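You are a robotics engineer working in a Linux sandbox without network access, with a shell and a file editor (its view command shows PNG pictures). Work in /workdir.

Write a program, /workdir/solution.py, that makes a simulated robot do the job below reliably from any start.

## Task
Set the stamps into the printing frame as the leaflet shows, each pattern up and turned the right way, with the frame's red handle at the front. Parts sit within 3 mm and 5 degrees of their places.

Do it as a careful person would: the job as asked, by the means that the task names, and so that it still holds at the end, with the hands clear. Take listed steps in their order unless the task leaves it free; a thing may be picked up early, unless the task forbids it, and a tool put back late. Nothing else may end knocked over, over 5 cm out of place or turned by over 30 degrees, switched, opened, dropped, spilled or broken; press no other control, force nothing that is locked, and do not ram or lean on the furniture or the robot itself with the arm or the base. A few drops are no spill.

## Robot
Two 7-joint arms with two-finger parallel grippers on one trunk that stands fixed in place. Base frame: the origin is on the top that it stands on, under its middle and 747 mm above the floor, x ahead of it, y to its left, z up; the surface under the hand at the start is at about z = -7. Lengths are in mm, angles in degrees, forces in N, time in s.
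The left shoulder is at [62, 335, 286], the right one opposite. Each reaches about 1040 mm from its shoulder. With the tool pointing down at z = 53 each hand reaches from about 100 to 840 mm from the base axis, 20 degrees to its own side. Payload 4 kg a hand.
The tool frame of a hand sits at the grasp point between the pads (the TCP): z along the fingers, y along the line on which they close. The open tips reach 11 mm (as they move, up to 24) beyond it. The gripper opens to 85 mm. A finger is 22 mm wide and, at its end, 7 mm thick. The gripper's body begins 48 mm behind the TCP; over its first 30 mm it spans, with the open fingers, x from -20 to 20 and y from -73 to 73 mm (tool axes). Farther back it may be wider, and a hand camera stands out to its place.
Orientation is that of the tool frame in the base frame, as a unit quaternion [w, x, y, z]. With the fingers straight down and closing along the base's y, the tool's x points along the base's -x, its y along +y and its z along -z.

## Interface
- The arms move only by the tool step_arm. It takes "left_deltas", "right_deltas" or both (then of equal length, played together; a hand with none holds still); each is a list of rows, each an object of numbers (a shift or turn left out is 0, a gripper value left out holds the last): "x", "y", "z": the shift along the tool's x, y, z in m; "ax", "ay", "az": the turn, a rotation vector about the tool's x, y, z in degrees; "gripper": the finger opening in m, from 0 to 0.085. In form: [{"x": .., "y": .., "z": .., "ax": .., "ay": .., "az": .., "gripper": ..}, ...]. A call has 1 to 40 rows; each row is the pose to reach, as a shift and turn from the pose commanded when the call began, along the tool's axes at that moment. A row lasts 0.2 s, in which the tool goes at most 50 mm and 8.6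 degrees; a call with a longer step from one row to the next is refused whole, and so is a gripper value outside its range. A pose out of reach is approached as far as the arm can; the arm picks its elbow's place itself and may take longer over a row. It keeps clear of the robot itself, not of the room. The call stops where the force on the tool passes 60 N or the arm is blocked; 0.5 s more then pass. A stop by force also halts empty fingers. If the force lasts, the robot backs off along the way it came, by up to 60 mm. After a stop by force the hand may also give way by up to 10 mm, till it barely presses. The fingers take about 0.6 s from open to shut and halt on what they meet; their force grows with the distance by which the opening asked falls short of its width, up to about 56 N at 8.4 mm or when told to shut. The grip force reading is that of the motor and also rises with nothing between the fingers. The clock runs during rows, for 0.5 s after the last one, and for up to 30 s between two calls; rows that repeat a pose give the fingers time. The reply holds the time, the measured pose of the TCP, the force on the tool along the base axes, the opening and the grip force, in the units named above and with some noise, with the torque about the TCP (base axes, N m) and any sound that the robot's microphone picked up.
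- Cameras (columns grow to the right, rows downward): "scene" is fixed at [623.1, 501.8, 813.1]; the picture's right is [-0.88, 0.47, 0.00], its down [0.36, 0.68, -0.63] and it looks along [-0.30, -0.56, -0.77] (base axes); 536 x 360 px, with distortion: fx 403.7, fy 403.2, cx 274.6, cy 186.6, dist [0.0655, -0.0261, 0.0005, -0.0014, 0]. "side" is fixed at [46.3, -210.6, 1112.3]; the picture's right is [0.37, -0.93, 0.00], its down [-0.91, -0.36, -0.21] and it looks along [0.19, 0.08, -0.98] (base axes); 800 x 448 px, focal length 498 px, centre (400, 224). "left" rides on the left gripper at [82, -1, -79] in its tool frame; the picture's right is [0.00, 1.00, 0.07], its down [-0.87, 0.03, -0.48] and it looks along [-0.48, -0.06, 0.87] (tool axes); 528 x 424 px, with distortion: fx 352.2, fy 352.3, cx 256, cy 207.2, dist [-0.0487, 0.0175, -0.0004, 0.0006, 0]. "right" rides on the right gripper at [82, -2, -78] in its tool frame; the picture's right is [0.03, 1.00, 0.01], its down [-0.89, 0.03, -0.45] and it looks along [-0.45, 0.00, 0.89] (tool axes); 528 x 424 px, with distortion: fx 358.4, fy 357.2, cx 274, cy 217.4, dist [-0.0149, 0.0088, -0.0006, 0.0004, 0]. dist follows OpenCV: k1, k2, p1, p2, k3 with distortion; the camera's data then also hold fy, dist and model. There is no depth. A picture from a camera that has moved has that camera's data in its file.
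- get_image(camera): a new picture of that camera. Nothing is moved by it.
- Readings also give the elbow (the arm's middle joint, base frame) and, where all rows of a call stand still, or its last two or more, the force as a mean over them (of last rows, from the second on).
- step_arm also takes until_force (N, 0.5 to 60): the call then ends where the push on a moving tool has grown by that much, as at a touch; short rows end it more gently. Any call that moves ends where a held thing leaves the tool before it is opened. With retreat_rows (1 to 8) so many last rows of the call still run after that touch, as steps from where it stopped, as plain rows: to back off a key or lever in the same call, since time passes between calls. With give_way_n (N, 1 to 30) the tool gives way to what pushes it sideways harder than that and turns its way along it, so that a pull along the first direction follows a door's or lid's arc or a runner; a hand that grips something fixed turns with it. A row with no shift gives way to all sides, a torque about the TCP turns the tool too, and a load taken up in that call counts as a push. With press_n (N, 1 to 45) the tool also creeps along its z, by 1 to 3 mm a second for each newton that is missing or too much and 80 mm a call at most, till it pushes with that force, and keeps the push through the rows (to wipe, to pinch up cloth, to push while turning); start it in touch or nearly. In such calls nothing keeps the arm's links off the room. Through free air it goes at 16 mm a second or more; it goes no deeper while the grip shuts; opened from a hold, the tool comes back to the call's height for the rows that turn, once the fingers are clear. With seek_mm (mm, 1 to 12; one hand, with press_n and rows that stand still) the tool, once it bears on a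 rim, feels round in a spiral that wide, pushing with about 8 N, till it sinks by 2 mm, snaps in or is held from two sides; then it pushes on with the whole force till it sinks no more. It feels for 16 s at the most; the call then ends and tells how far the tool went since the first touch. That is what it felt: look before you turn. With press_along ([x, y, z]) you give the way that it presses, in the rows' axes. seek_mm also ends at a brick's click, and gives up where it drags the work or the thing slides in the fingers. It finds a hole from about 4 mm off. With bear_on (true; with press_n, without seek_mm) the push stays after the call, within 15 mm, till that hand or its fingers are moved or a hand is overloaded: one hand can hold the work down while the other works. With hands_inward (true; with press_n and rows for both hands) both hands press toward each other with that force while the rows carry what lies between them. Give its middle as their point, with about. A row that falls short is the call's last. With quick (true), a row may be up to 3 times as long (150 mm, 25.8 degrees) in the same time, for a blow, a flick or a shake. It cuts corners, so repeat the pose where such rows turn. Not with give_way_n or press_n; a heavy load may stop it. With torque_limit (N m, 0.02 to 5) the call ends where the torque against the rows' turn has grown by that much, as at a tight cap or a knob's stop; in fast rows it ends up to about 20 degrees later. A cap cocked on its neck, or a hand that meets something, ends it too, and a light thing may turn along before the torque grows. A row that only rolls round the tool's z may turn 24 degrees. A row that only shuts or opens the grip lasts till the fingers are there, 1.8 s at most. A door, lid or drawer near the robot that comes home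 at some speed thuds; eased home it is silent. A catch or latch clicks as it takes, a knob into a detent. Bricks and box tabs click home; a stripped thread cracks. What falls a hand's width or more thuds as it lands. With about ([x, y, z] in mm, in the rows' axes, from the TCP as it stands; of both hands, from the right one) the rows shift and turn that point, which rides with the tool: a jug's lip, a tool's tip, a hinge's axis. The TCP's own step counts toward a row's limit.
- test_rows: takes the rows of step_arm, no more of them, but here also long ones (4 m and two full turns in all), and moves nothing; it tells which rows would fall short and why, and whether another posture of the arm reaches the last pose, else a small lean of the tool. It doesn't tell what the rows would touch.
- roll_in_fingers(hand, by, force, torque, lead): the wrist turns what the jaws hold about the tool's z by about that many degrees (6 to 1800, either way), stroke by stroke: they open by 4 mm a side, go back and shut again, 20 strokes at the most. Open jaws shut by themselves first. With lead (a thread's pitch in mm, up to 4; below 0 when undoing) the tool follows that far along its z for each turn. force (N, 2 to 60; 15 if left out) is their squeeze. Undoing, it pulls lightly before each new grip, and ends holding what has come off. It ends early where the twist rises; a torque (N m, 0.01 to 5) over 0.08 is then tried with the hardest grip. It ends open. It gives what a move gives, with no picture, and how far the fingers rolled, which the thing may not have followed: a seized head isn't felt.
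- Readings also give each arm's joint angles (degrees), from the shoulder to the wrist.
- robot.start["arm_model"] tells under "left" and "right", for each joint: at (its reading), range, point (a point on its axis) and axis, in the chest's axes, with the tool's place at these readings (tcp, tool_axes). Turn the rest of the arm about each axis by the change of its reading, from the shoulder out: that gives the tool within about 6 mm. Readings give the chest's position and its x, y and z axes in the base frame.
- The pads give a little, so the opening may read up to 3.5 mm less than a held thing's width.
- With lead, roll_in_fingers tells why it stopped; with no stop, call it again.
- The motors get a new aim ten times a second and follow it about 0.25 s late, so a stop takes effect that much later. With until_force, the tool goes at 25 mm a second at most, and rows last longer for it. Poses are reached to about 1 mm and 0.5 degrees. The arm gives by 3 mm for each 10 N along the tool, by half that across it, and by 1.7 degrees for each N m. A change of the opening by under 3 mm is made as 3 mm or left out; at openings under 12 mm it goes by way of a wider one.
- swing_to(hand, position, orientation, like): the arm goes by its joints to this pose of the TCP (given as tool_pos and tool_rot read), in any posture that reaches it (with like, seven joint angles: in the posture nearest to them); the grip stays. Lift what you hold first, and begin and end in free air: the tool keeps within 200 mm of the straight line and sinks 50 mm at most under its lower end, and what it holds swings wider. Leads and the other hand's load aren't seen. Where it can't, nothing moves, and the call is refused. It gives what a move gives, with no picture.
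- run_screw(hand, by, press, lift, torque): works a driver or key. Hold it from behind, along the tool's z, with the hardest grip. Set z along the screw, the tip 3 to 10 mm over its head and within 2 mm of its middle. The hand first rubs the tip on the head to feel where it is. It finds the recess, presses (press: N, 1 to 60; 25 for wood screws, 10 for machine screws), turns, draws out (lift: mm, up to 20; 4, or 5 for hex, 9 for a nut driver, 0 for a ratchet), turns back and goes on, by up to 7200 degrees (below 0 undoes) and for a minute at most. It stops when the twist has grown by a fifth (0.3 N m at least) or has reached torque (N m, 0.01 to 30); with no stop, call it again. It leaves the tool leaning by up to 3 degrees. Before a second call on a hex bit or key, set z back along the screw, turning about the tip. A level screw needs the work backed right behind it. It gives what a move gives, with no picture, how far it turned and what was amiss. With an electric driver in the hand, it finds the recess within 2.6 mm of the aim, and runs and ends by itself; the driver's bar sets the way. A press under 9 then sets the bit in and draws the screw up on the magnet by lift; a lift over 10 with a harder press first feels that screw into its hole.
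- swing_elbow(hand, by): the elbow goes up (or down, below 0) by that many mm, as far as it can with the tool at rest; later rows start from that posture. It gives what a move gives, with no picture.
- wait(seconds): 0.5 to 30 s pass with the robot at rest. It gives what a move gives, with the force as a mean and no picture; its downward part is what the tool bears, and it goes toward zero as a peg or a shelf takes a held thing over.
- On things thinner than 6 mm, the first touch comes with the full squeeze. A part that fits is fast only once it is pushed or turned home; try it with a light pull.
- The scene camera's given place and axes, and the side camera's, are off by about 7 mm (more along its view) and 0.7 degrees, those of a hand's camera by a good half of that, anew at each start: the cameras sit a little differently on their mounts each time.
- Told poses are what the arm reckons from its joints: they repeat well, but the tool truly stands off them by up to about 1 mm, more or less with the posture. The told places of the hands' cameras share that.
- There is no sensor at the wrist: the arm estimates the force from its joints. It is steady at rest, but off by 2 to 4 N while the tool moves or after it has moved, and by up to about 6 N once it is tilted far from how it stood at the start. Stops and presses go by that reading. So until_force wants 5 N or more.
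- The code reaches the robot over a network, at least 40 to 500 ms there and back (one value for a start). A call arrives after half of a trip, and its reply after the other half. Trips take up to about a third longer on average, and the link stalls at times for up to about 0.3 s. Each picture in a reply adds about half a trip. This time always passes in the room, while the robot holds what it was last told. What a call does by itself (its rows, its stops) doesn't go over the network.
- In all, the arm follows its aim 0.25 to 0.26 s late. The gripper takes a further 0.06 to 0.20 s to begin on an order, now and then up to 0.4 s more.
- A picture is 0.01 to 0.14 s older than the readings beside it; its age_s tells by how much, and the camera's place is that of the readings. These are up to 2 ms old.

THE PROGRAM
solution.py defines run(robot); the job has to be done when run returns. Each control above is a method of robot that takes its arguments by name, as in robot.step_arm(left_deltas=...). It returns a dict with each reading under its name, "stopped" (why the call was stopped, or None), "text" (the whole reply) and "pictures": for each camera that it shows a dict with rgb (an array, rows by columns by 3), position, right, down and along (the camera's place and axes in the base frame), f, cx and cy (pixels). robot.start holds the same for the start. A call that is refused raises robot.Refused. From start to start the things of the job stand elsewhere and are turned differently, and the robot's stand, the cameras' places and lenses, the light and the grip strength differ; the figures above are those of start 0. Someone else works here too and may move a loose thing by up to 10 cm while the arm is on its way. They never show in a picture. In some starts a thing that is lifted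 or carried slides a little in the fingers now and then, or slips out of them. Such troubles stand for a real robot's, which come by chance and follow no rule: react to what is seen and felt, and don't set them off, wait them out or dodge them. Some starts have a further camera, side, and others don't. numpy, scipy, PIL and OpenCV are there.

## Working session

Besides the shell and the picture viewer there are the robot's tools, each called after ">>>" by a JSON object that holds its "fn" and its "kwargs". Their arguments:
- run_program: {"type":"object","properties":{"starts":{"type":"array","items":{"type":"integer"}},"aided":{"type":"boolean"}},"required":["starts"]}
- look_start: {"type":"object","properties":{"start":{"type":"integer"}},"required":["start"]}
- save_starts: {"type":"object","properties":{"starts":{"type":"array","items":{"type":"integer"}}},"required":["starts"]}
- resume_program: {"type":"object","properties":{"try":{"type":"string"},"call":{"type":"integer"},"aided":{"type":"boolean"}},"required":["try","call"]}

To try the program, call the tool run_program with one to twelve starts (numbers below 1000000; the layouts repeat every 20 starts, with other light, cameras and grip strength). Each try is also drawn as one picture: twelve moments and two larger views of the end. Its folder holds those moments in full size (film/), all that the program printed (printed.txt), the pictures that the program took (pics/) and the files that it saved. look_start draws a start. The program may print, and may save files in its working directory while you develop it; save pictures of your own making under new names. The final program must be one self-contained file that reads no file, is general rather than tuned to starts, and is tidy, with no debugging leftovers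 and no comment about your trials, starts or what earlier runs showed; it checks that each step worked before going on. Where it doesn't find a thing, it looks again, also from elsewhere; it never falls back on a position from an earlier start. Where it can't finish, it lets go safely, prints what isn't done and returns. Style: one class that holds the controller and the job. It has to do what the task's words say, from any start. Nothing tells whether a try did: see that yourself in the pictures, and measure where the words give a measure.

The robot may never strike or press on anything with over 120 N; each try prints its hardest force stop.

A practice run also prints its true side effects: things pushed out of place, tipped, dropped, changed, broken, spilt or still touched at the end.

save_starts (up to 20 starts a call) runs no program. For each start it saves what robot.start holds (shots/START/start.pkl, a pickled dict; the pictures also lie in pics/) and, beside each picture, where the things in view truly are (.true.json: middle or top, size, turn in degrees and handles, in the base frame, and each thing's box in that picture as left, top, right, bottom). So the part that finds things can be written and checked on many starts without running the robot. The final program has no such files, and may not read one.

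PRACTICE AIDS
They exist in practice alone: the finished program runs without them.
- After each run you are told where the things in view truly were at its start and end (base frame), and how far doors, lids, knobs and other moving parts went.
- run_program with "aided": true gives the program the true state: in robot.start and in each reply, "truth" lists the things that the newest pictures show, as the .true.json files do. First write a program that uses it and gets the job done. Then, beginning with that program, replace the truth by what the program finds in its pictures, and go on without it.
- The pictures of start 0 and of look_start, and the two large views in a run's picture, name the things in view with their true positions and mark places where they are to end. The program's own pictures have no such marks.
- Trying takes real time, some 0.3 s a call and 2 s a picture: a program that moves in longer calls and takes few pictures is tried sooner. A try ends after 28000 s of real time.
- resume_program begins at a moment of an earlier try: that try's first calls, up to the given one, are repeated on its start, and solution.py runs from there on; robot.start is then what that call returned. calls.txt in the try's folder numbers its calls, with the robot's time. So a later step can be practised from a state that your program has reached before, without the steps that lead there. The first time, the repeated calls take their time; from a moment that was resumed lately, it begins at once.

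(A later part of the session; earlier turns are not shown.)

```bash
cd /workdir && sed -n 520,960p solution.py
```

```text
    piece = fit_piece(view, kind, seat, scale, (3, 3, play, play * (kind != "strip"), play, 3), PLATE_TOP)
    top = corners(*piece_box(kind) * scale)[1::2]
    x, y, rise = (transform(piece.pose, top) - transform(seat, top)).T
    piece.good = piece.good and piece.quality > 0.8
    piece.down = piece.good and np.hypot(x, y).max() < 2.5 and rise.max() < 2
    return piece


def fit_fallen(view, kind, pose, scale):
    """Refines the pose of a piece whose pattern needn't show, by its wooden block."""
    for reach in (5.0, 3.0, 1.5):
        eye = transform(inverse(pose), view.camera[:3, 3]) / scale
        shown = [face for face in block_faces(kind) if transform(inverse(face.pose), eye)[2] > np.linalg.norm(eye) / 8]
        model = np.vstack([face_edges(face) for face in shown])
        piece = fit_edges(view, model, pose, scale, (8, 8, 8, 1 if kind == "strip" else 8, 8, 8), (reach,))
        pose = piece.pose

    def levels(image, points):
        points = transform(pose, points * scale)
        return np.percentile(np.r_[0, sample(image, project(view, points))[in_sight(view, points)]], [6, 50, 90])

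    top = max(shown, key=lambda face: pose[2] @ face.pose[:, 2])
    area = grid(*(np.arange(2 - half, half - 2, 2) for half in top.half[:2]))
    low, _, high = levels(view.wood, transform(top.pose, area))
    piece.kind, piece.fallen, piece.likeness = kind, True, low / (high + 5)
    seam = face_edges(top)[face_edges(top)[:, 7] > 0, :3]
    plate, wood = (levels(view.grey, seam + rise * UP)[1] for rise in (1.5, -2.5))
    paleness = plate / (wood + 1) if len(seam) else 0.3
    piece.good = piece.likeness > 0.65 and piece.quality > 0.86 and paleness < 0.5
    tilt = np.arccos(min(1, pose[2] @ top.pose[:, 2]))
    piece.score = piece.good + piece.quality + piece.lead / 500 - 0.3 * paleness - 0.15 * tilt
    if kind == "strip":
        dashes = grid(np.arange(-90, 90, 2), [0], RELIEF_TOP - 0.5)
        grey = sample(view.grey, project(view, transform(pose, (dashes + 2 * top.pose[:3, 2]) * scale)))
        piece.score += 0.2 * correlation(grey, pattern(kind, dashes))
    return piece


def fit_askew(view, kind, pose, scale, fallen=False):
    """Fits a piece that shows where this pose has it, but which may be tilted and nearer or farther."""
    pivot = transform(pose, (WOOD_TOP / 2 if fallen else RELIEF_TOP) * scale * UP)
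    rolls, fits = [0] if fallen and kind == "strip" else [-23, 0, 23], []
    for roll, pitch in itertools.product(rolls, (-7, 0, 7) if kind == "strip" else (-23, 0, 23)):
        tilt = make_pose(pivot, turn(*roll * pose[:3, 0] + pitch * np.cross(UP, pose[:3, 0])))
        fits.append((fit_fallen if fallen else fit_tilted)(view, kind, tilt @ shifted(pose, -pivot), scale))
    return max(fits, key=lambda fit: fit.score)


def fallen_guesses(view, kind, floor, scale):
    """Rough poses of a piece on its side or its face, wherever the plan view has a patch of pale wood that size."""
    cell, guesses = 2.0, []
    for face in block_faces(kind)[1:2 if kind == "strip" else 3]:
        points, pixels, seen = plan_view(view, floor + 2 * face.half[2] * scale, cell * scale)
        wood = cv2.morphologyEx(sample(view.wood, pixels) * seen, cv2.MORPH_OPEN, np.ones((3, 3)))
        span = np.arange(-face.half[0] // cell - 8, face.half[0] // cell + 10) * cell
        yaws, scores = np.arange(0, 180, 200 / face.half[0]), []
        for yaw in yaws:
            out = (np.abs(grid(span, span) @ turn(z=yaw)) - face.half)[..., :2].max(2)
            inside, ring = out < -1, (out > 1) & (out < 7)
            scores.append(cv2.filter2D(wood, -1, inside / inside.sum() - 0.7 * ring / ring.sum()))
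        best, choice = np.max(scores, 0), np.argmax(scores, 0)
        under = inverse(make_pose(face.pose[:3, 3] * scale, face.pose[:3, :3]))
        guesses += [make_pose(points[at], turn(z=yaws[choice[at]] + flip)) @ under
                    for at in peaks(best, max(15, best.max() / 2), 15)[:5] for flip in (0, 180)]
    return guesses


def handle_redness(view, pose, scale):
    """How much redder than the wood the handle's place is; None where it's out of sight."""
    handle = transform(pose, grid(np.linspace(-26, 26, 9), -FRAME_HALF[1] - np.array([4, 7, 10]), -4) * scale)
    wood = transform(pose, grid(np.linspace(-100, 100, 21), [-115, -83, -28, 28, 83, 115]) * scale)
    handle, wood = (sample(view.red, project(view, at))[in_sight(view, at)] for at in (handle, wood))
    return np.percentile(handle, 75) - np.median(wood) if len(handle) > 8 and len(wood) > 8 else None


def frame_guesses(view, top, scale):
    """Poses at which the plan view has a brown patch of the frame's size on a paler ground."""
    cell = 6.0
    points, pixels, seen = plan_view(view, top, cell)
    seen = seen.astype(np.float32)
    red = sample(cv2.GaussianBlur(view.red - 0.25 * np.log(view.grey + 8), None, 2), pixels) * seen
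    span = np.arange(-34, 35) * cell / scale
    best, choice = np.zeros_like(red), np.zeros_like(red)
    for yaw in range(0, 90, 5):
        out = np.abs(grid(span, span) @ turn(z=yaw)).max(2) - np.mean(FRAME_HALF)
        parts = []
        for zone in (out < 0, (out > -30) & (out < 0), (out > 8) & (out < 30)):
            kernel = zone.astype(np.float32) / zone.sum()
            share = cv2.filter2D(seen, -1, kernel, borderType=cv2.BORDER_CONSTANT)
            parts.append((cv2.filter2D(red, -1, kernel, borderType=cv2.BORDER_CONSTANT) / (share + 1e-4), share))
        (whole, _), (rim, rim_share), (ground, ground_share) = parts
        score = ((whole + rim) / 2 - ground) * (np.minimum(rim_share, ground_share) > 0.45)
        choice[score > best] = yaw
        best = np.maximum(best, score)
    return [make_pose(points[at], turn(z=choice[at] + quarter)) for at in peaks(best, 0.08, 15)[:3]
            for quarter in (0, 90)]


def align_frame(view, model, pose, scale, size_doubt):
    """A frame's pose near this rough one at which its edges show best."""
    sight = pose[:3, :3].T @ (view.camera[:3, 3] - pose[:3, 3])
    for spans, counts, blur in (((21, 21, size_doubt, 0, 0, 6), (7, 7, 4, 0, 0, 3), 2.0),
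                                ((4, 4, size_doubt / 4, 0, 0, 2), (4, 4, 3, 0, 0, 3), 0.8)):
        steps = lattice(spans, counts)
        steps[:, :3] = steps[:, :3] * [1, 1, 0] + steps[:, 2:3] * sight
        pose = search_edges(view, model, pose, scale, steps, blur)
    return pose


def find_frame(view, top, scale):
    """The empty frame's fit, or None. Its distance from the camera is as uncertain as the scale."""
    freedom = (5, 5, 8, 0.7, 0.7, 2)
    fits = [fit_edges(view, FRAME_EDGES, align_frame(view, FRAME_EDGES, pose, scale, 0.12), scale, freedom)
            for pose in frame_guesses(view, top, scale)]
    for fit in sorted(fits, key=lambda fit: -fit.quality):
        if fit.quality < 0.68 or fit.shown < 0.4:
            continue
        ways = [fit.pose, fit.pose @ make_pose(rotation=turn(z=180))]
        redness = [handle_redness(view, way, scale) or 0 for way in ways]
        if max(redness) > 0.25:
            return fit_edges(view, FRAME_EDGES, ways[np.argmax(redness)], scale, freedom, (1.0,))
    return None


def calibrate(sightings, scale, table, table_doubt):
    """Hand camera corrections, table height and scale that best explain all sightings together.

    A sighting holds a view, the number of the thing seen, its rough pose, points of it and their pixels.
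    """
    views = list({id(seen.view): seen.view for seen in sightings}.values())
    numbers = {id(view): number for number, view in enumerate(views)}
    things = {seen.thing: [*seen.pose[:2, 3], heading(seen.pose[:, 0])] for seen in sightings}
    start = np.concatenate([[table, scale], np.zeros(6 * (2 + len(views))), *things.values()])
    doubt = np.concatenate([[table_doubt, 0.1], np.tile([4, 4, 4, 0.45, 0.45, 0.45], 2),
                            np.tile([0.35, 0.35, 0.35, 0.04, 0.04, 0.04], len(views)),
                            np.tile([50, 50, 5], len(things))])

    def unpack(change):
        values = start + change * doubt
        end = 2 + 6 * (2 + len(views))
        steps = [nudged(np.eye(4), step) for step in values[2:end].reshape(-1, 6)]
        places = {thing: make_pose((x, y, values[0]), turn(z=yaw))
                  for thing, (x, y, yaw) in zip(things, values[end:].reshape(-1, 3))}
        return Record(table=values[0], scale=values[1], mounts=dict(zip(HANDS, steps)), sway=steps[2:], places=places)

    def misses(change):
        guess = unpack(change)
        cameras = [view.told @ guess.mounts[view.hand] @ sway for view, sway in zip(views, guess.sway)]
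        errors = np.concatenate([
            (project(seen.view, transform(guess.places[seen.thing], seen.points * guess.scale),
                     cameras[numbers[id(seen.view)]]) - seen.pixels).ravel() / 0.3 for seen in sightings])
        return np.concatenate([errors / (1 + (errors / 3) ** 2) ** 0.3, change])

    result = optimize.least_squares(misses, np.zeros(len(start)), max_nfev=40, ftol=1e-4)
    found = unpack(result.x)
    found.error = 0.3 * np.percentile(np.abs(result.fun[:-len(start)]), 85)
    return found


def sighting(view, fit, scale, thing):
    """What calibrate needs of a fit: some points of the thing, with z from the table up, and their pixels."""
    if hasattr(fit, "kind"):
        points, lift = np.array([[*fit.points[:, :2].mean(0) * (fit.kind == "strip"), RELIEF_TOP - 1]]), 0
    else:
        points, lift = fit.points[::len(fit.points) // 16], FRAME_HEIGHT
    return Record(view=view, thing=thing, pose=fit.pose, points=points + lift * UP,
                  pixels=project(view, transform(fit.pose, points * scale)))


# ---------------------------------------------------------------- the leaflet

def dark_quadrangles(view):
    """Corner pixels, anticlockwise as seen, of the large dark four-sided patches."""
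    for level in np.linspace(*np.percentile(view.grey[view.free > 0], [8, 92]), 9)[1:-1]:
        dark = cv2.morphologyEx((view.free * (view.grey < level)).astype(np.uint8), cv2.MORPH_OPEN, np.ones((3, 3)))
        for contour in cv2.findContours(dark, cv2.RETR_LIST, cv2.CHAIN_APPROX_NONE)[0]:
            area = cv2.contourArea(contour)
            if area > 4000:
                outline = cv2.approxPolyDP(contour, 0.12 * np.sqrt(area), True)
                if len(outline) == 4 and cv2.isContourConvex(outline):
                    yield outline[:, 0].astype(np.float32)


def read_panel(view, quadrangle):
    """Reads a quadrangle as the filled frame seen from above, if it is one with its handle at the first side."""
    warp = cv2.getPerspectiveTransform(rectangle(*FRAME_HALF).astype(np.float32), quadrangle)
    grey = np.sqrt(view.grey)

    def pixels(points):
        return cv2.perspectiveTransform(np.ascontiguousarray(points[..., :2]), warp)

    def match(kind, yaw, place, play=4):
        x, y = half_size(kind).astype(int) - 3
        area = grid(np.arange(-x - play, x + play + 1), np.arange(-y - play, y + play + 1))
        template = pattern(kind, area[play:-play, play:-play] @ turn(z=yaw))
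        picture = sample(grey, pixels(area + [*place, 0]))
        return cv2.matchTemplate(picture, cv2.GaussianBlur(template, None, 1), cv2.TM_CCOEFF_NORMED).max(), kind, yaw

    handle, wood = (np.median(sample(view.red, pixels(grid(np.linspace(-25, 25, 11), [y - 2, y, y + 2]))))
                    for y in (-FRAME_HALF[1] - 6, -FRAME_HALF[1] + 6))
    if handle < wood + 0.1 or min(match("strip", 0, place)[0] for place in SLOTS) < 0.55:
        return None
    ranked = [sorted(match(kind, yaw, place) for kind in STAMPS for yaw in range(0, SYMMETRY[kind], 90))
              for place in CELLS]
    if any(cell[-1][0] < max(0.62, cell[-2][0] + 0.1) for cell in ranked):
        return None
    return Record(design=[cell[-1][1:] for cell in ranked] + [("strip", 0)] * len(SLOTS), quadrangle=quadrangle,
                  score=np.mean([cell[-1][0] for cell in ranked]))


def read_leaflet(view):
    """The kind and turn for each pocket, and the pose that the panel would have if drawn at full size."""
    panels = [read_panel(view, np.roll(quadrangle, start, axis=0))
              for quadrangle in dark_quadrangles(view) for start in range(4)]
    panel = max(filter(None, panels), key=lambda panel: panel.score, default=None)
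    if panel:
        lens = np.array([[view.focal[0], 0, view.centre[0]], [0, view.focal[1], view.centre[1]], [0, 0, 1]])
        outline = np.c_[rectangle(*FRAME_HALF), np.zeros(4)]
        _, rotation, place = cv2.solvePnP(outline, panel.quadrangle, lens, view.dist, flags=cv2.SOLVEPNP_SQPNP)
        pose = view.camera @ make_pose(place.ravel(), turn(*np.degrees(rotation.ravel())))
        model = [edges(shape @ turn(z=yaw)[:2, :2].T + place, 0, 4, bright=1)
                 for (kind, yaw), place in zip(panel.design, POCKETS) for shape in relief(kind)]
        panel.pose = fit_edges(view, np.vstack(model + [edges(outline[:, :2], 0, 4)]), pose, 1,
                               (30, 30, 30, 10, 10, 5), (3, 2, 1)).pose
    return panel


# ---------------------------------------------------------------- room to move

def tool_poses(values):
    """Tool poses from their place (3), lean (2) and the heading of the camera's side."""
    values = np.atleast_2d(values).astype(float)
    poses = np.tile(np.eye(4), (len(values), 1, 1))
    lean = Rotation.from_rotvec(values[:, 3:] * [1, 1, 0], degrees=True)
    poses[:, :3, :3] = (lean * Rotation.from_rotvec(values[:, 3:] * UP, degrees=True)).as_matrix() @ TOOL_DOWN
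    poses[:, :3, 3] = values[:, :3]
    return poses


def tool_values(pose):
    axis = np.cross(-UP, pose[:3, 2])
    lean = axis / (np.linalg.norm(axis) + 1e-9) * np.degrees(np.arctan2(np.linalg.norm(axis), -pose[2, 2]))
    return np.array([*pose[:3, 3], *lean[:2], heading(turn(*lean).T @ pose[:3, 0])])


def path_through(points, step):
    """Tool poses, a row's length apart, along these tool values; the first is left out."""
    values = []
    for start, end in zip(points, points[1:]):
        rows = max(np.linalg.norm((end - start)[:3]) / step, np.linalg.norm((end - start)[3:]) / 7)
        values.append(np.linspace(start, end, int(rows) + 2)[1:])
    return tool_poses(np.vstack(values))


def line(first, last, step):
    """Tool poses along the straight way from one pose to another."""
    start, end = tool_values(first), tool_values(last)
    end[5] = start[5] + wrap(end[5] - start[5])
    return path_through([start, end], step)


def detours(start, end):
    """Ways from one set of tool values to another, the short ones first."""
    yield [start, end]
    sides = (0, -60, 60, -140, 140)
    for offset in sorted(itertools.product(sides, sides, (0, 50, 130, 260)), key=np.linalg.norm)[1:]:
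        offset = np.array([*offset, 0, 0, 0])
        yield [start, (start + end) / 2 + offset, end]
        yield [start, start + offset, end + offset, end]
        middle = (start + end)[:3] / 2 + offset[:3]
        yield [start, np.r_[middle, start[3:]], np.r_[middle, end[3:]], end]


def skin(low, high, spacing):
    """Points on a box's faces."""
    axes = [np.linspace(a, b, int((b - a) / spacing) + 2) for a, b in zip(low, high)]
    points = np.stack(np.meshgrid(*axes), -1).reshape(-1, 3)
    return points[((points == low) | (points == high)).any(1)]


def hand_skin(gap):
    spacings = itertools.chain((4, 4, 4, 4, 12, 12), itertools.repeat(22))
    return np.vstack([skin(*box, spacing) for box, spacing in zip(hand_boxes(gap), spacings)])


def solid(pose, low, high, rounding=0.0):
    """An obstacle: all that is within rounding of a box."""
    low, high = np.array(low, float), np.array(high, float)
    return Record(into=inverse(pose @ make_pose((low + high) / 2)), half=(high - low) / 2, rounding=rounding,
                  bounds=np.sort(transform(pose, corners(low, high)), axis=0)[[0, -1]])


def rod(start, end, radius):
    axes = np.linalg.svd([np.subtract(end, start)])[2].T
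    half = np.array([np.linalg.norm(np.subtract(end, start)) / 2, 0, 0])
    return solid(make_pose(np.add(start, end) / 2, axes), -half, half, radius)


MAST = [rod((0, 0, 0), (0, 0, 40), 57), rod((0, 0, 100), (-120, 0, 700), 22),
        solid(np.eye(4), (-110, -27, 80), (78, 27, 105), 2)]


def clearances(poses, points, solids, horizon=40.0):
    """How near these points, carried through the poses, come to each solid; at most horizon."""
    poses = np.reshape(poses, (-1, 4, 4))
    cloud = points @ poses[:, :3, :3].transpose(0, 2, 1) + poses[:, None, :3, 3]
    low, high = cloud.min(1), cloud.max(1)
    nearest = np.full(len(solids), horizon)
    for number, body in enumerate(solids):
        reach = horizon + body.rounding
        near = cloud[((high > body.bounds[0] - reach) & (low < body.bounds[1] + reach)).all(1)].reshape(-1, 3)
        out = np.abs(transform(body.into, near[near[:, 2] < body.bounds[1, 2] + reach])) - body.half
        if len(out):
            distances = np.linalg.norm(np.maximum(out, 0), axis=1) + np.minimum(out.max(1), 0)
            nearest[number] = min(horizon, distances.min() - body.rounding)
    return nearest


@functools.cache
def grips(kind, scale, top=0):
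    """The ways to grip a piece that lies with this face up.

    Each has the tool's pose on the piece, the width gripped, a cost, and the piece's most upright pose on the
    table that leaning the tool can bring about.
    """
    sides, pitch = ((0, 180), 20) if kind == "strip" else ((0, 90, 180, 270), 6)
    places = [(step * pitch, 0) for step in range(-2, 3)] + [(0, 5)]
    box, found = piece_box(kind) * scale, []
    face = faces(*box)[top]
    depth = min(RELIEF_TOP * scale - TIP_HEIGHT, 2 * face.half[2] - 4)
    for side, lean, (along, higher) in itertools.product(sides, (0, 12, -12, 24, -24, 35, -35, 45), places):
        facing = turn(z=side)
        width = 2 * np.abs(facing[:, 1]) @ face.half
        rotation = facing @ turn(y=-lean) @ TOOL_DOWN
        tips = facing @ [along + 0.1 * lean, 0, 10 * np.sin(np.radians(abs(lean))) + higher - depth]
        leans = [lean] if kind == "strip" else [lean, -35, 45]
        rest = max((turn(*facing[:, 1] * (lean - other)) @ face.pose[:3, :3].T for other in leans),
                   key=lambda turned: round(turned[2, 2], 2))
        outline = corners(*box) @ rest.T
        tilt = np.degrees(np.arccos(round(rest[2, 2], 4)))
        cost = max(lean, -2 * lean) + 70 * abs(along) / face.half[0] + 14 * higher + 3 * tilt
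        found.append(Record(grip=face.pose @ make_pose(tips - tip_reach(width) * rotation[:, 2], rotation), width=width,
                            cost=cost, rest=make_pose(-np.r_[outline.mean(0)[:2], outline[:, 2].min()], rest)))
    return found


# ---------------------------------------------------------------- the job

class Typesetter:
    """Controls the arms and does the job. A RuntimeError tells that the job can't be taken further."""

    def __init__(self, robot):
        self.robot, self.readings = robot, robot.start
        self.shoulders = {}
        for hand in HANDS:
            foot, shoulder = robot.start["arm_model"][hand]["point"][:2]
            self.shoulders[hand] = np.add(robot.start["chest position"], [*foot[:2], shoulder[2]])
        self.brackets = {hand: inverse(self.tool(hand)) @ told_camera(robot.start["pictures"][hand]) for hand in HANDS}
        self.mounts = {hand: np.eye(4) for hand in HANDS}
        self.hands, self.parked = HANDS, set()
        self.table, self.scale = 0.0, 1.0
        self.frame = self.home = self.leaflet = self.design = self.held = self.lost_at = None
        self.loose, self.seated, self.refused, self.ground = [], set(), [], []
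        self.verdict, self.regrips = "", 0

    # ------------------------------------------------------------ readings and plain moves

    def tool(self, hand):
        w, x, y, z = self.readings[hand + "_tool_rot"]
        return make_pose(self.readings[hand + "_tool_pos"], Rotation.from_quat([x, y, z, w]).as_matrix())

    def gap(self, hand):
        return float(np.clip(self.readings[hand + "_finger_gap"], 0, WIDE_OPEN))

    def rows(self, hand, poses, gap):
        grip = {} if gap is None else {"gripper": gap / 1000}
        rows, last = [], np.zeros(3)
        for step in inverse(self.tool(hand)) @ np.array(poses):
            short = turn_of(step)
            long = short * (1 - 360 / (np.linalg.norm(short) + 1e-9))
            last = min(short, long, key=lambda way: np.linalg.norm(way - last))
            rows.append(dict(zip(("x", "y", "z", "ax", "ay", "az"), np.r_[step[:3, 3] / 1000, last].tolist()), **grip))
        return {hand + "_deltas": rows}

    def play(self, hand, poses, gap=None, **options):
        """Runs the tool through these poses; False if it was stopped."""
        self.readings = self.robot.step_arm(**self.rows(hand, poses, gap), **options)
        return not self.readings["stopped"]

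    def can_play(self, hand, poses, gap=None):
        """Whether the arm says that it can run through these poses; its words are kept as the verdict."""
        poses = poses[::-1][::len(poses) // 40 + 1][::-1]
        self.verdict = self.robot.test_rows(**self.rows(hand, poses, gap))["text"]
        return "fall short" not in self.verdict

    def is_at(self, hand, goal, distance, angle):
        miss = inverse(self.tool(hand)) @ goal
        return np.linalg.norm(miss[:3, 3]) < distance and np.linalg.norm(turn_of(miss)) < angle

    def straight(self, hand, goal, step=20.0, gap=None, **options):
        return self.play(hand, line(self.tool(hand), goal, step), gap, **options)

    def set_gap(self, hand, gap):
        self.play(hand, [self.tool(hand)] * 2, gap)

    # ------------------------------------------------------------ finding a way

    def wrist(self, hand, poses):
        """The wrist's distance and heading from the shoulder."""
        reach = poses[..., :3, 3] - HAND_LENGTH * poses[..., :3, 2] - self.shoulders[hand]
        return np.linalg.norm(reach, axis=-1), heading(reach.T)

    def roll(self, hand, pose):
        """The wrist's roll, which is 0 with the camera on the far side."""
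        return wrap(tool_values(pose)[5] - self.wrist(hand, pose)[1])

    def overreach(self, hand, poses):
        """How far the wrist is beyond its range, or swung round toward the mast or the back."""
        distance, azimuth = self.wrist(hand, poses)
        inward = azimuth * HAND_SIGN[hand]
        return np.max([WRIST_REACH[0] - distance, distance - WRIST_REACH[1], 3 * (inward - 93), 3 * (-inward - 115)])

    def strain(self, hand, pose):
        """A cost that grows toward the arm's limits and is infinite beyond them."""
        excess = self.overreach(hand, pose)
        roll = np.inf if excess > 0 else abs(self.roll(hand, pose))
        return np.inf if roll > ROLL_LIMIT else 0.5 * max(0, roll - 125) + 0.3 * max(0, excess + 40)

    def room(self):
        """The leaflet and the wall; till the leaflet is read, it is taken to stand right behind the frame."""
        if self.frame is None:
            return []
        pose, half = self.leaflet, SHEET_HALF
        if pose is None:
            pose, half = self.frame @ make_pose(np.array([0, FRAME_HALF[1] - 20, -FRAME_HEIGHT]) * self.scale), 400
        return [solid(pose @ make_pose(rotation=turn(x=SHEET_SLOPE)), (-half, 0, -300), (half, SHEET_LENGTH, 0), 6),
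                solid(pose, (-2000, WALL_BEHIND, 0), (2000, 2000, 2000))]

    def piece_solid(self, piece):
        return solid(piece.pose, *piece_box(piece.kind) * self.scale)
```

```bash
cd /workdir && sed -n 960,1380p solution.py
```

```text
    def piece_corners(self, kind):
        return corners(*piece_box(kind) * self.scale)

    def piece_skin(self, kind):
        return skin(*piece_box(kind) * self.scale, 10)

    def arm_solids(self, hand):
        joints = [self.shoulders[hand], self.readings[hand + "_elbow"],
                  *transform(self.tool(hand), [[0, 0, -HAND_LENGTH], [0, 0, -40], [60, 0, -110]])]
        return [rod(start, end, radius) for start, end, radius in zip(joints, joints[1:], (50, 70, 70, 70))]

    def obstacles(self, without=None):
        """All that a hand has to keep clear of, but for the other arm."""
        solids = self.room() + MAST
        for shoulder in self.shoulders.values():
            foot = shoulder * [1, 1, 0]
            solids += [rod(foot, shoulder, 48), solid(make_pose(foot), (-50, -50, -20), (50, 50, 10))]
        if self.frame is not None:
            x, y, z, half, out = np.array([*FRAME_HALF, FRAME_HEIGHT, HANDLE_HALF, HANDLE_OUT]) * self.scale
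            solids += [solid(self.frame, (-x, -y, -z), (x, y, 0)),
                       solid(self.frame, (-half, -y - out, -z), (half, 0, 0)),
                       solid(np.eye(4), (-2000, -2000, -500), (2000, 2000, self.table))]
        pieces = self.seated_pieces(self.frame) + [piece for piece in self.loose if piece is not without]
        return solids + [self.piece_solid(piece) for piece in pieces]

    def holds(self, hand):
        return self.held is not None and self.held.hand == hand

    def laden_skin(self, hand, gap):
        """Points on the hand and on what it holds; with no gap given, the opening stays as it is."""
        points = hand_skin(gap or self.gap(hand))
        if not self.holds(hand):
            return points
        return np.vstack([points, transform(inverse(self.held.grip), self.piece_skin(self.held.kind))])

    def routes(self, hand, goal, gap):
        """Paths to the goal that keep the hand and its load clear and don't wind the wrist past its stop."""
        tool = self.tool(hand)
        start, end = tool_values(tool), tool_values(goal)
        roll = self.readings[hand + "_joint angles"][6] * HAND_SIGN[hand]
        start[5] = self.wrist(hand, tool)[1] + roll + wrap(self.roll(hand, tool) - roll)
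        end[5] = self.wrist(hand, goal)[1] + self.roll(hand, goal)
        points, solids = self.laden_skin(hand, gap), self.obstacles() + self.arm_solids(OTHER_HAND[hand])
        wanted = clearances([tool, goal], points, solids, 9.0) - 1
        allowed = max(self.overreach(hand, tool), 0) + 2
        for way in detours(start, end):
            path = path_through(way, 25 if self.held else 40)
            if (self.overreach(hand, path) < allowed
                    and (clearances(path_through(way, 20), points, solids, 9.0) > wanted).all()):
                yield path

    def travel(self, hand, goal, gap=None, onward=()):
        """Moves to the goal, provided that the onward poses are in reach from there."""
        self.park(OTHER_HAND[hand])
        arrived = self.follow_route(hand, goal, gap, onward)
        if not arrived and "at its end" in self.verdict and self.right_arm(hand):
            arrived = self.follow_route(hand, goal, gap, onward)
        if not arrived:
            self.refused.append((hand, goal))
        return arrived

    def follow_route(self, hand, goal, gap=None, onward=()):
        self.raise_elbow(hand)
        self.verdict = ""
        for path in itertools.islice(self.routes(hand, goal, gap), 0, 13, 4):
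            if self.can_play(hand, [*path, *onward], gap):
                self.parked.discard(hand)
                return all(self.advance(hand, part, gap) for part in np.array_split(path, (len(path) - 1) // 18 + 1))
            if "no clear posture" in self.verdict:
                break
        return False

    def advance(self, hand, poses, gap):
        self.raise_elbow(hand)
        return self.play(hand, poses, gap) and self.is_at(hand, poses[-1], 8, 1.5)

    def raise_elbow(self, hand):
        """Turning the tool swings the elbow out to the side; this brings it back up, clear of the mast and the wall."""
        reach = transform(self.tool(hand), -HAND_LENGTH * UP) - self.shoulders[hand]
        reach /= np.linalg.norm(reach)
        out = np.cross(reach, np.cross(self.readings[hand + "_elbow"] - self.shoulders[hand], reach))
        sag = np.linalg.norm(out) * np.linalg.norm(reach[:2]) - out[2]
        if sag > 30:
            self.readings = self.robot.swing_elbow(hand=hand, by=float(min(sag, 380)))

    def is_turned_over(self, hand):
        """Close reaches can turn the shoulder over, and leaning the tool far the wrist; both narrow the reach."""
        angles = self.readings[hand + "_joint angles"]
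        return max(abs(angles[0] * HAND_SIGN[hand] - self.wrist(hand, self.tool(hand))[1]), abs(angles[4])) > 100

    def right_arm(self, hand):
        """Swings an arm that is turned over back, at a pose where this hardly moves the tool; True if it did."""
        if self.frame is None or not self.is_turned_over(hand):
            return False
        self.park(OTHER_HAND[hand])
        for inward, roll in itertools.product((60, 35, 0, -35), (90, -90)):
            azimuth = inward * HAND_SIGN[hand]
            place, lean = self.shoulders[hand] + turn(z=azimuth) @ [440, 0, -58], turn(z=azimuth) @ [0, -33, 0]
            goal = tool_poses([*place, *lean[:2], azimuth + roll])[0]
            if self.has_room(hand, goal, None, 39) and self.follow_route(hand, goal):
                like = [inward, 8, 0, 127, 0, 13, roll * HAND_SIGN[hand]]
                with contextlib.suppress(self.robot.Refused):
                    self.readings = self.robot.swing_to(hand=hand, position=self.readings[hand + "_tool_pos"],
                                                        orientation=self.readings[hand + "_tool_rot"], like=like)
                if not self.is_turned_over(hand):
                    return True
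        return False

    def was_refused(self, hand, goal):
        return any(hand == other and np.linalg.norm(goal[:3, 3] - pose[:3, 3]) < 8
                   and np.linalg.norm(goal[:3, :3] - pose[:3, :3]) < 0.12 for other, pose in self.refused)

    def has_room(self, hand, pose, gap, margin):
        return clearances(pose, self.laden_skin(hand, gap), self.obstacles()).min() > margin

    def park(self, hand):
        """Takes a hand up and as far to its own side as the wall allows."""
        if hand in self.parked or self.frame is None:
            return
        roll = np.clip(self.roll(hand, self.tool(hand)), -90, 90)
        for outward, own_roll in itertools.product((85, 60, 30, 0, -15, -30, -45), (roll, -90, 90)):
            azimuth = -outward * HAND_SIGN[hand]
            place = self.shoulders[hand] + turn(z=azimuth) @ [290, 0, 130 if outward > 45 else 260]
            goal = tool_poses([*place, 0, 0, azimuth + own_roll])[0]
            if self.has_room(hand, goal, None, 15) and self.follow_route(hand, goal):
                self.parked.add(hand)
                return

    # ------------------------------------------------------------ looking

    def view_of(self, camera, picture):
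        view = make_view(picture)
        if camera not in HANDS:
            return view
        view.hand, view.camera = camera, view.told @ self.mounts[camera]
        view.tool = view.told @ inverse(self.brackets[camera])
        return hiding(view, [transform(view.tool, corners(*box)) for box in hand_boxes(self.gap(camera))[:6]], 6)

    def look(self, camera):
        return self.view_of(camera, self.robot.get_image(camera=camera)["pictures"][camera])

    def past_load(self, view):
        """The view with the held piece masked out."""
        if not self.holds(view.hand):
            return view
        return hiding(view, [transform(view.tool @ inverse(self.held.grip), self.piece_skin(self.held.kind))])

    def look_at(self, point, distance, hand=None, side=None, lean=15):
        """A view with this point in its middle, taken from that side if possible; None if no hand gets there."""
        hands, gap = ([self.held.hand], None) if self.held else ([hand] if hand else self.hands, WIDE_OPEN)
        options = []
        for hand, bearing, own_lean in itertools.product(hands, range(0, 360, 20), (-25, -10, 0, 15, 28)):
            pose = make_pose(rotation=turn(z=bearing) @ turn(y=-own_lean) @ TOOL_DOWN)
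            pose[:3, 3] = point - transform(pose @ self.brackets[hand], [0, -0.12 * distance, distance])
            wanted = tool_values(self.tool(hand))[5] if side is None else side
            cost = (self.strain(hand, pose) + abs(wrap(bearing - wanted)) * (0.05 if side is None else 0.5)
                    + 0.5 * abs(own_lean - lean) + 10 * (hand in self.parked))
            if np.isfinite(cost):
                options.append((cost, hand, pose))
        options.sort(key=lambda option: option[0])
        roomy = ((hand, pose) for _, hand, pose in options if self.has_room(hand, pose, gap, 20))
        for hand, pose in itertools.islice(roomy, 20):
            if self.travel(hand, pose, gap):
                return self.past_load(self.look(hand))
        return None

    def seat_in(self, frame, pocket):
        place = np.array([*POCKETS[pocket], -POCKET_DEPTH]) * self.scale
        return frame @ make_pose(place, turn(z=self.design[pocket][1]))

    def seated_pieces(self, frame):
        return [Record(kind=self.design[pocket][0], pose=self.seat_in(frame, pocket)) for pocket in self.seated]

    def fit_frame(self, view, pose, height_doubt=0.7):
        """Finds the frame near this pose, by its own edges and by the patterns of what is set in it; or None."""
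        covered = hiding(view, [transform(piece.pose, self.piece_corners(piece.kind))
                                for piece in self.seated_pieces(pose)], 2)
        points = transform(pose, FRAME_EDGES[:, :3] * self.scale)
        parts = [FRAME_EDGES[in_sight(covered, points) | ~in_sight(view, points)]]
        for pocket in self.seated:
            kind, yaw = self.design[pocket]
            parts.append(relief_edges(kind, RELIEF_TOP - POCKET_DEPTH, 5, yaw, POCKETS[pocket], slack=0.6))
        model, freedom = np.vstack(parts), (4, 4, height_doubt, 0.3, 0.3, 1.5)
        fit = fit_edges(view, model, pose, self.scale, freedom)
        if fit.quality < 0.8:
            pose = align_frame(view, model, pose, self.scale, height_doubt / 200)
            fit = max(fit, fit_edges(view, model, pose, self.scale, freedom), key=lambda fit: fit.quality)
        fit = best_in_line(view, model, fit, self.scale, freedom, COLUMN_PITCH)
        return fit if fit.quality > 0.65 and len(fit.points) > 80 else None

    def track_frame(self, view, afield=False):
        """Updates the frame's pose from a view. Only afield, with all of it in view, may it have moved far."""
        top, yaw = self.table + FRAME_HEIGHT * self.scale, heading(self.frame[:, 0])
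        poses = [make_pose((*self.frame[:2, 3], top), turn(z=yaw))]
        for guess in frame_guesses(view, top, self.scale)[::2] if afield else ():
            poses.append(make_pose(guess[:3, 3], turn(z=yaw + wrap(heading(guess[:, 0]) - yaw, 90))))
        fits = filter(None, [self.fit_frame(view, pose) for pose in poses])
        fit = max(fits, key=lambda fit: fit.quality, default=None)
        moved = fit and apart(fit.pose, self.frame) > 10
        if not fit or moved and not afield:
            return False
        self.frame, self.home = fit.pose, fit.pose if moved else self.home
        return True

    def survey_frame(self):
        """Looks at the whole frame, wherever it stands by now, and at what lies in it and round it."""
        for distance, side in ((310, None), (420, 0), (420, 120), (420, -120)):
            view = self.look_at(self.frame[:3, 3], distance, side=side)
            if view and self.note_all(view):
                return
        raise RuntimeError("the printing frame is no longer to be seen")

    def sight_frame(self, views):
        """Takes the frame's rough place and size from the view that shows it best."""
        fits = [(find_frame(view, self.table + FRAME_HEIGHT, 1.0), view) for view in views]
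        fits = [(fit, view) for fit, view in fits if fit and fit.quality > 0.75]
        if fits:
            fit, view = max(fits, key=lambda found: found[0].quality)
            eye = view.camera[:3, 3]
            self.scale = (eye[2] - self.table) / (eye[2] - fit.pose[2, 3] + FRAME_HEIGHT)
            self.frame = make_pose(eye + (fit.pose[:3, 3] - eye) * self.scale, turn(z=heading(fit.pose[:, 0])))
        return bool(fits)

    def locate_frame(self):
        pictures = self.robot.start["pictures"]
        if self.sight_frame([self.view_of(*item) for item in pictures.items()]):
            return
        for (x, y, bearing), hand in itertools.product(((330, 200, 110), (250, 180, 80), (380, 190, 125)), HANDS):
            sign = -HAND_SIGN[hand]
            self.straight(hand, shifted(self.tool(hand), (420 - self.tool(hand)[2, 3]) * UP), 40)
            self.travel(hand, tool_poses([x, sign * y, 420, 0, 0, sign * bearing])[0])
            if self.sight_frame([self.look(camera) for camera in pictures if camera == hand or camera not in HANDS]):
                return
        raise RuntimeError("the printing frame wasn't found")

    def circle_frame(self, hand):
        """Views of the frame from four sides; none if the arm stands beside the leaflet, next to the wall."""
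        if transform(inverse(self.frame), self.shoulders[hand])[1] > FRAME_HALF[1]:
            return []
        middle = self.frame[:3, 3]
        away, sign = heading(middle - self.shoulders[hand]), np.copysign(1, self.roll(hand, self.tool(hand)))
        views = (self.look_at(middle, distance, hand, away + sign * roll, lean)
                 for roll, distance, lean in ((130, 340, 0), (45, 200, 15), (-45, 340, 15), (-130, 200, 0)))
        return list(filter(None, views))

    def feel_frame(self, hand):
        """Sets the finger tips on the frame's two middle rails.

        Returns how much higher they are than was thought (0 if out of reach), or None if the frame has moved.
        """
        gap = ROW_PITCH * self.scale - 7.5
        goals = [self.frame @ make_pose(tip_reach(gap) * UP, turn(z=yaw) @ TOOL_DOWN) for yaw in (0, 180)]
        for goal in sorted(goals, key=lambda goal: self.strain(hand, goal) - goal[:, 0] @ self.tool(hand)[:, 0]):
            if self.travel(hand, shifted(goal, 30 * UP), gap, [goal]):
                fit = self.fit_frame(self.look(hand), self.frame)
                if not fit or apart(fit.pose, self.frame) > 4:
                    return None
                self.straight(hand, shifted(goal, -9 * UP), 2.5, until_force=10)
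                error = self.tool(hand)[2, 3] - goal[2, 3]
                self.straight(hand, shifted(goal, 60 * UP))
                return error if abs(error) < 5 else None
        return 0.0

    def adopt(self, calibration, views):
        self.table, self.scale, self.mounts = calibration.table, calibration.scale, calibration.mounts
        self.frame = self.home = shifted(calibration.places["frame"], FRAME_HEIGHT * self.scale * UP)
        for view in views:
            view.camera = view.told @ self.mounts[view.hand]

    def measure(self):
        """Finds the things' size, the table's height and how the hand cameras sit; False if the views disagree."""
        views = [view for hand in HANDS for view in self.circle_frame(hand)]
        self.sight_frame(views[-2:])
        for height_doubt in (8, 2):
            sightings = self.sightings(views, height_doubt)
            counts = Counter(seen.view.hand for seen in sightings if seen.thing == "frame")
            if max(counts.values(), default=0) < 3:
                return False
            calibration = calibrate(sightings, self.scale, self.table, 12)
            self.adopt(calibration, views)
        hands = [hand for hand in HANDS if counts[hand] >= 3]
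        error = self.feel_frame(hands[-1]) if calibration.error < 0.3 else None
        if error is None:
            return False
        self.adopt(calibrate(sightings, self.scale, self.table + error, 0.2), views)
        self.hands = hands
        for view in views:
            self.note_pieces(view)
        return True

    def measure_frame(self):
        """Measures till the frame has stood still throughout."""
        for _ in range(4):
            if self.measure():
                return
            self.table, self.mounts = 0.0, {hand: np.eye(4) for hand in HANDS}
            self.sight_frame(filter(None, [self.look_at(self.frame[:3, 3], 400)]))
        raise RuntimeError("the frame couldn't be measured")

    def sightings(self, views, height_doubt):
        """The frame and the stamps in these views; a stamp has the same number in each."""
        found, marks = [], []
        for view in views:
            fit = self.fit_frame(view, self.frame, height_doubt) or find_frame(view, self.frame[2, 3], self.scale)
            if fit:
                found.append(sighting(view, fit, self.scale, "frame"))
            for piece in find_pieces(view, self.table, self.scale, (4, 4, height_doubt, 0, 0, 6)):
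                if piece.kind != "strip":
                    marks.append(piece.pose)
                    first = next(number for number, mark in enumerate(marks) if apart(mark, piece.pose) < 25)
                    found.append(sighting(view, piece, self.scale, first))
        return found

    def study_leaflet(self):
        toward_front = heading(-self.frame[:, 1])
        spots = ((130, 190), (210, 200), (50, 200), (130, 250), (280, 230))
        for (x, y), distance in itertools.product(spots, (290, 230)):
            view = self.look_at(transform(self.frame, [x, y, 40]), distance, side=toward_front, lean=-15)
            panel = view and read_leaflet(view)
            if panel:
                eye, facing = view.camera[:3, 3], turn(z=heading(panel.pose[:, 0]))
                offset = facing @ turn(x=SHEET_SLOPE) @ [*PANEL_PLACE, 0]
                ray = panel.pose[:3, 3] - eye
                self.leaflet = make_pose(eye + ray * (self.table + offset[2] - eye[2]) / ray[2] - offset, facing)
                self.design = panel.design
                self.note_pieces(view)
                return
        raise RuntimeError("the leaflet couldn't be read")

    def face_of(self, pose):
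        return transform(pose, RELIEF_TOP * self.scale * UP)

    def forget_at(self, pose):
        """Strikes from the list of loose pieces what was taken to lie in the place of a piece at this pose."""
        distances = clearances(pose, PIECE_MIDDLE, [self.piece_solid(piece) for piece in self.loose])
        self.loose = [piece for piece, distance in zip(self.loose, distances) if distance > 2]

    def add_loose(self, piece):
        """Lists a piece, unless it is a picture on the leaflet."""
        if self.leaflet is None or clearances(piece.pose, PIECE_MIDDLE, self.room()).min() > -12:
            self.forget_at(piece.pose)
            self.loose.append(piece)

    def note_pieces(self, view):
        """Lists the pieces that lie flat on the table in this view."""
        for piece in find_pieces(view, self.table, self.scale):
            if (np.abs(transform(inverse(self.frame), piece.pose[:3, 3])[:2]) / FRAME_HALF).max() > self.scale:
                self.ground.append(piece.pose[:2, 3])
                self.add_loose(piece)

    def note_strays(self, view):
        """Lists missing pieces that lie on something, or askew, in this view."""
        for rise in (8, 22, 40):
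            for kind, pose in piece_guesses(view, self.table + rise, self.scale) if self.missing() else ():
                known = [piece.pose for piece in self.loose + self.seated_pieces(self.frame) if piece.kind == kind]
                pixels = project(view, [self.face_of(other) for other in [pose] + known])
                if kind in self.missing() and (np.linalg.norm(pixels[1:] - pixels[0], axis=1) > 15).all():
                    piece = fit_askew(view, kind, pose, self.scale)
                    if piece.good and -10 < piece.pose[2, 3] - self.table < 55:
                        self.bed(view, piece, sinking=2)
                        self.add_loose(piece)

    def bed(self, view, piece, sinking=14):
        """Slides a piece along the line of sight till it rests on something; False if nothing is near."""
        sight = view.camera[:3, 3] - piece.pose[:3, 3]
        points, solids = self.piece_skin(piece.kind), self.obstacles()
        for rise in range(-sinking, 13):
            if clearances(shifted(piece.pose, rise * sight / sight[2]), points, solids).min() > -2:
                piece.pose = shifted(piece.pose, (rise + 2) * sight / sight[2])
                return rise > -sinking
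        return False

    def note_fallen(self, view):
        """Lists a missing piece that lies on its side or its face in this view. Its kind is a guess."""
        for kind in {kind == "strip": kind for kind in self.missing()}.values():
            fits = [fit_askew(view, kind, pose, self.scale, fallen=True) for rise in (0, 20, 40)
                    for pose in fallen_guesses(view, kind, self.table + rise, self.scale)]
            for piece in sorted(fits, key=lambda fit: -fit.score):
                if piece.good and piece.shown > 0.9 and self.bed(view, piece):
                    self.add_loose(piece)
                    break

    def fit_in_pocket(self, view, pocket):
        return fit_seated(view, self.design[pocket][0], self.seat_in(self.frame, pocket), self.scale)

    def note_seat(self, view, pocket):
        """Settles by a close view whether a pocket holds the right piece, rightly turned and fully down."""
        self.seated.add(pocket)
        self.track_frame(view)
        piece = self.fit_in_pocket(view, pocket)
        if piece.down:
            self.forget_at(piece.pose)
        else:
            self.seated.discard(pocket)
            self.lost_at = piece.pose[:3, 3]
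            if piece.good:
                self.add_loose(piece)

    def note_seats(self, view):
        """Takes a close look at each pocket that doesn't seem in this view as it is listed.

        Filled pockets, which a dropped piece may cover, are checked again only once none is vacant.
        """
        fits = {pocket: self.fit_in_pocket(view, pocket) for pocket in self.vacant() or range(len(POCKETS))}
        for pocket, piece in fits.items():
            if piece.shown > 0.6 and piece.down != (pocket in self.seated):
                self.note_seat(self.look_at(self.face_of(piece.pose), 170) or view, pocket)

    def vacant(self):
        return [pocket for pocket in range(len(POCKETS)) if pocket not in self.seated]

    def due(self):
        """The vacant pockets of the leaflet's first step that isn't complete."""
        return next(filter(None, (set(step) - self.seated for step in STEPS)), set())

    def missing(self):
        needed = Counter(self.design[pocket][0] for pocket in self.vacant())
        return needed - Counter(piece.kind for piece in [*self.loose, self.held] if piece)

    def note_all(self, view):
```

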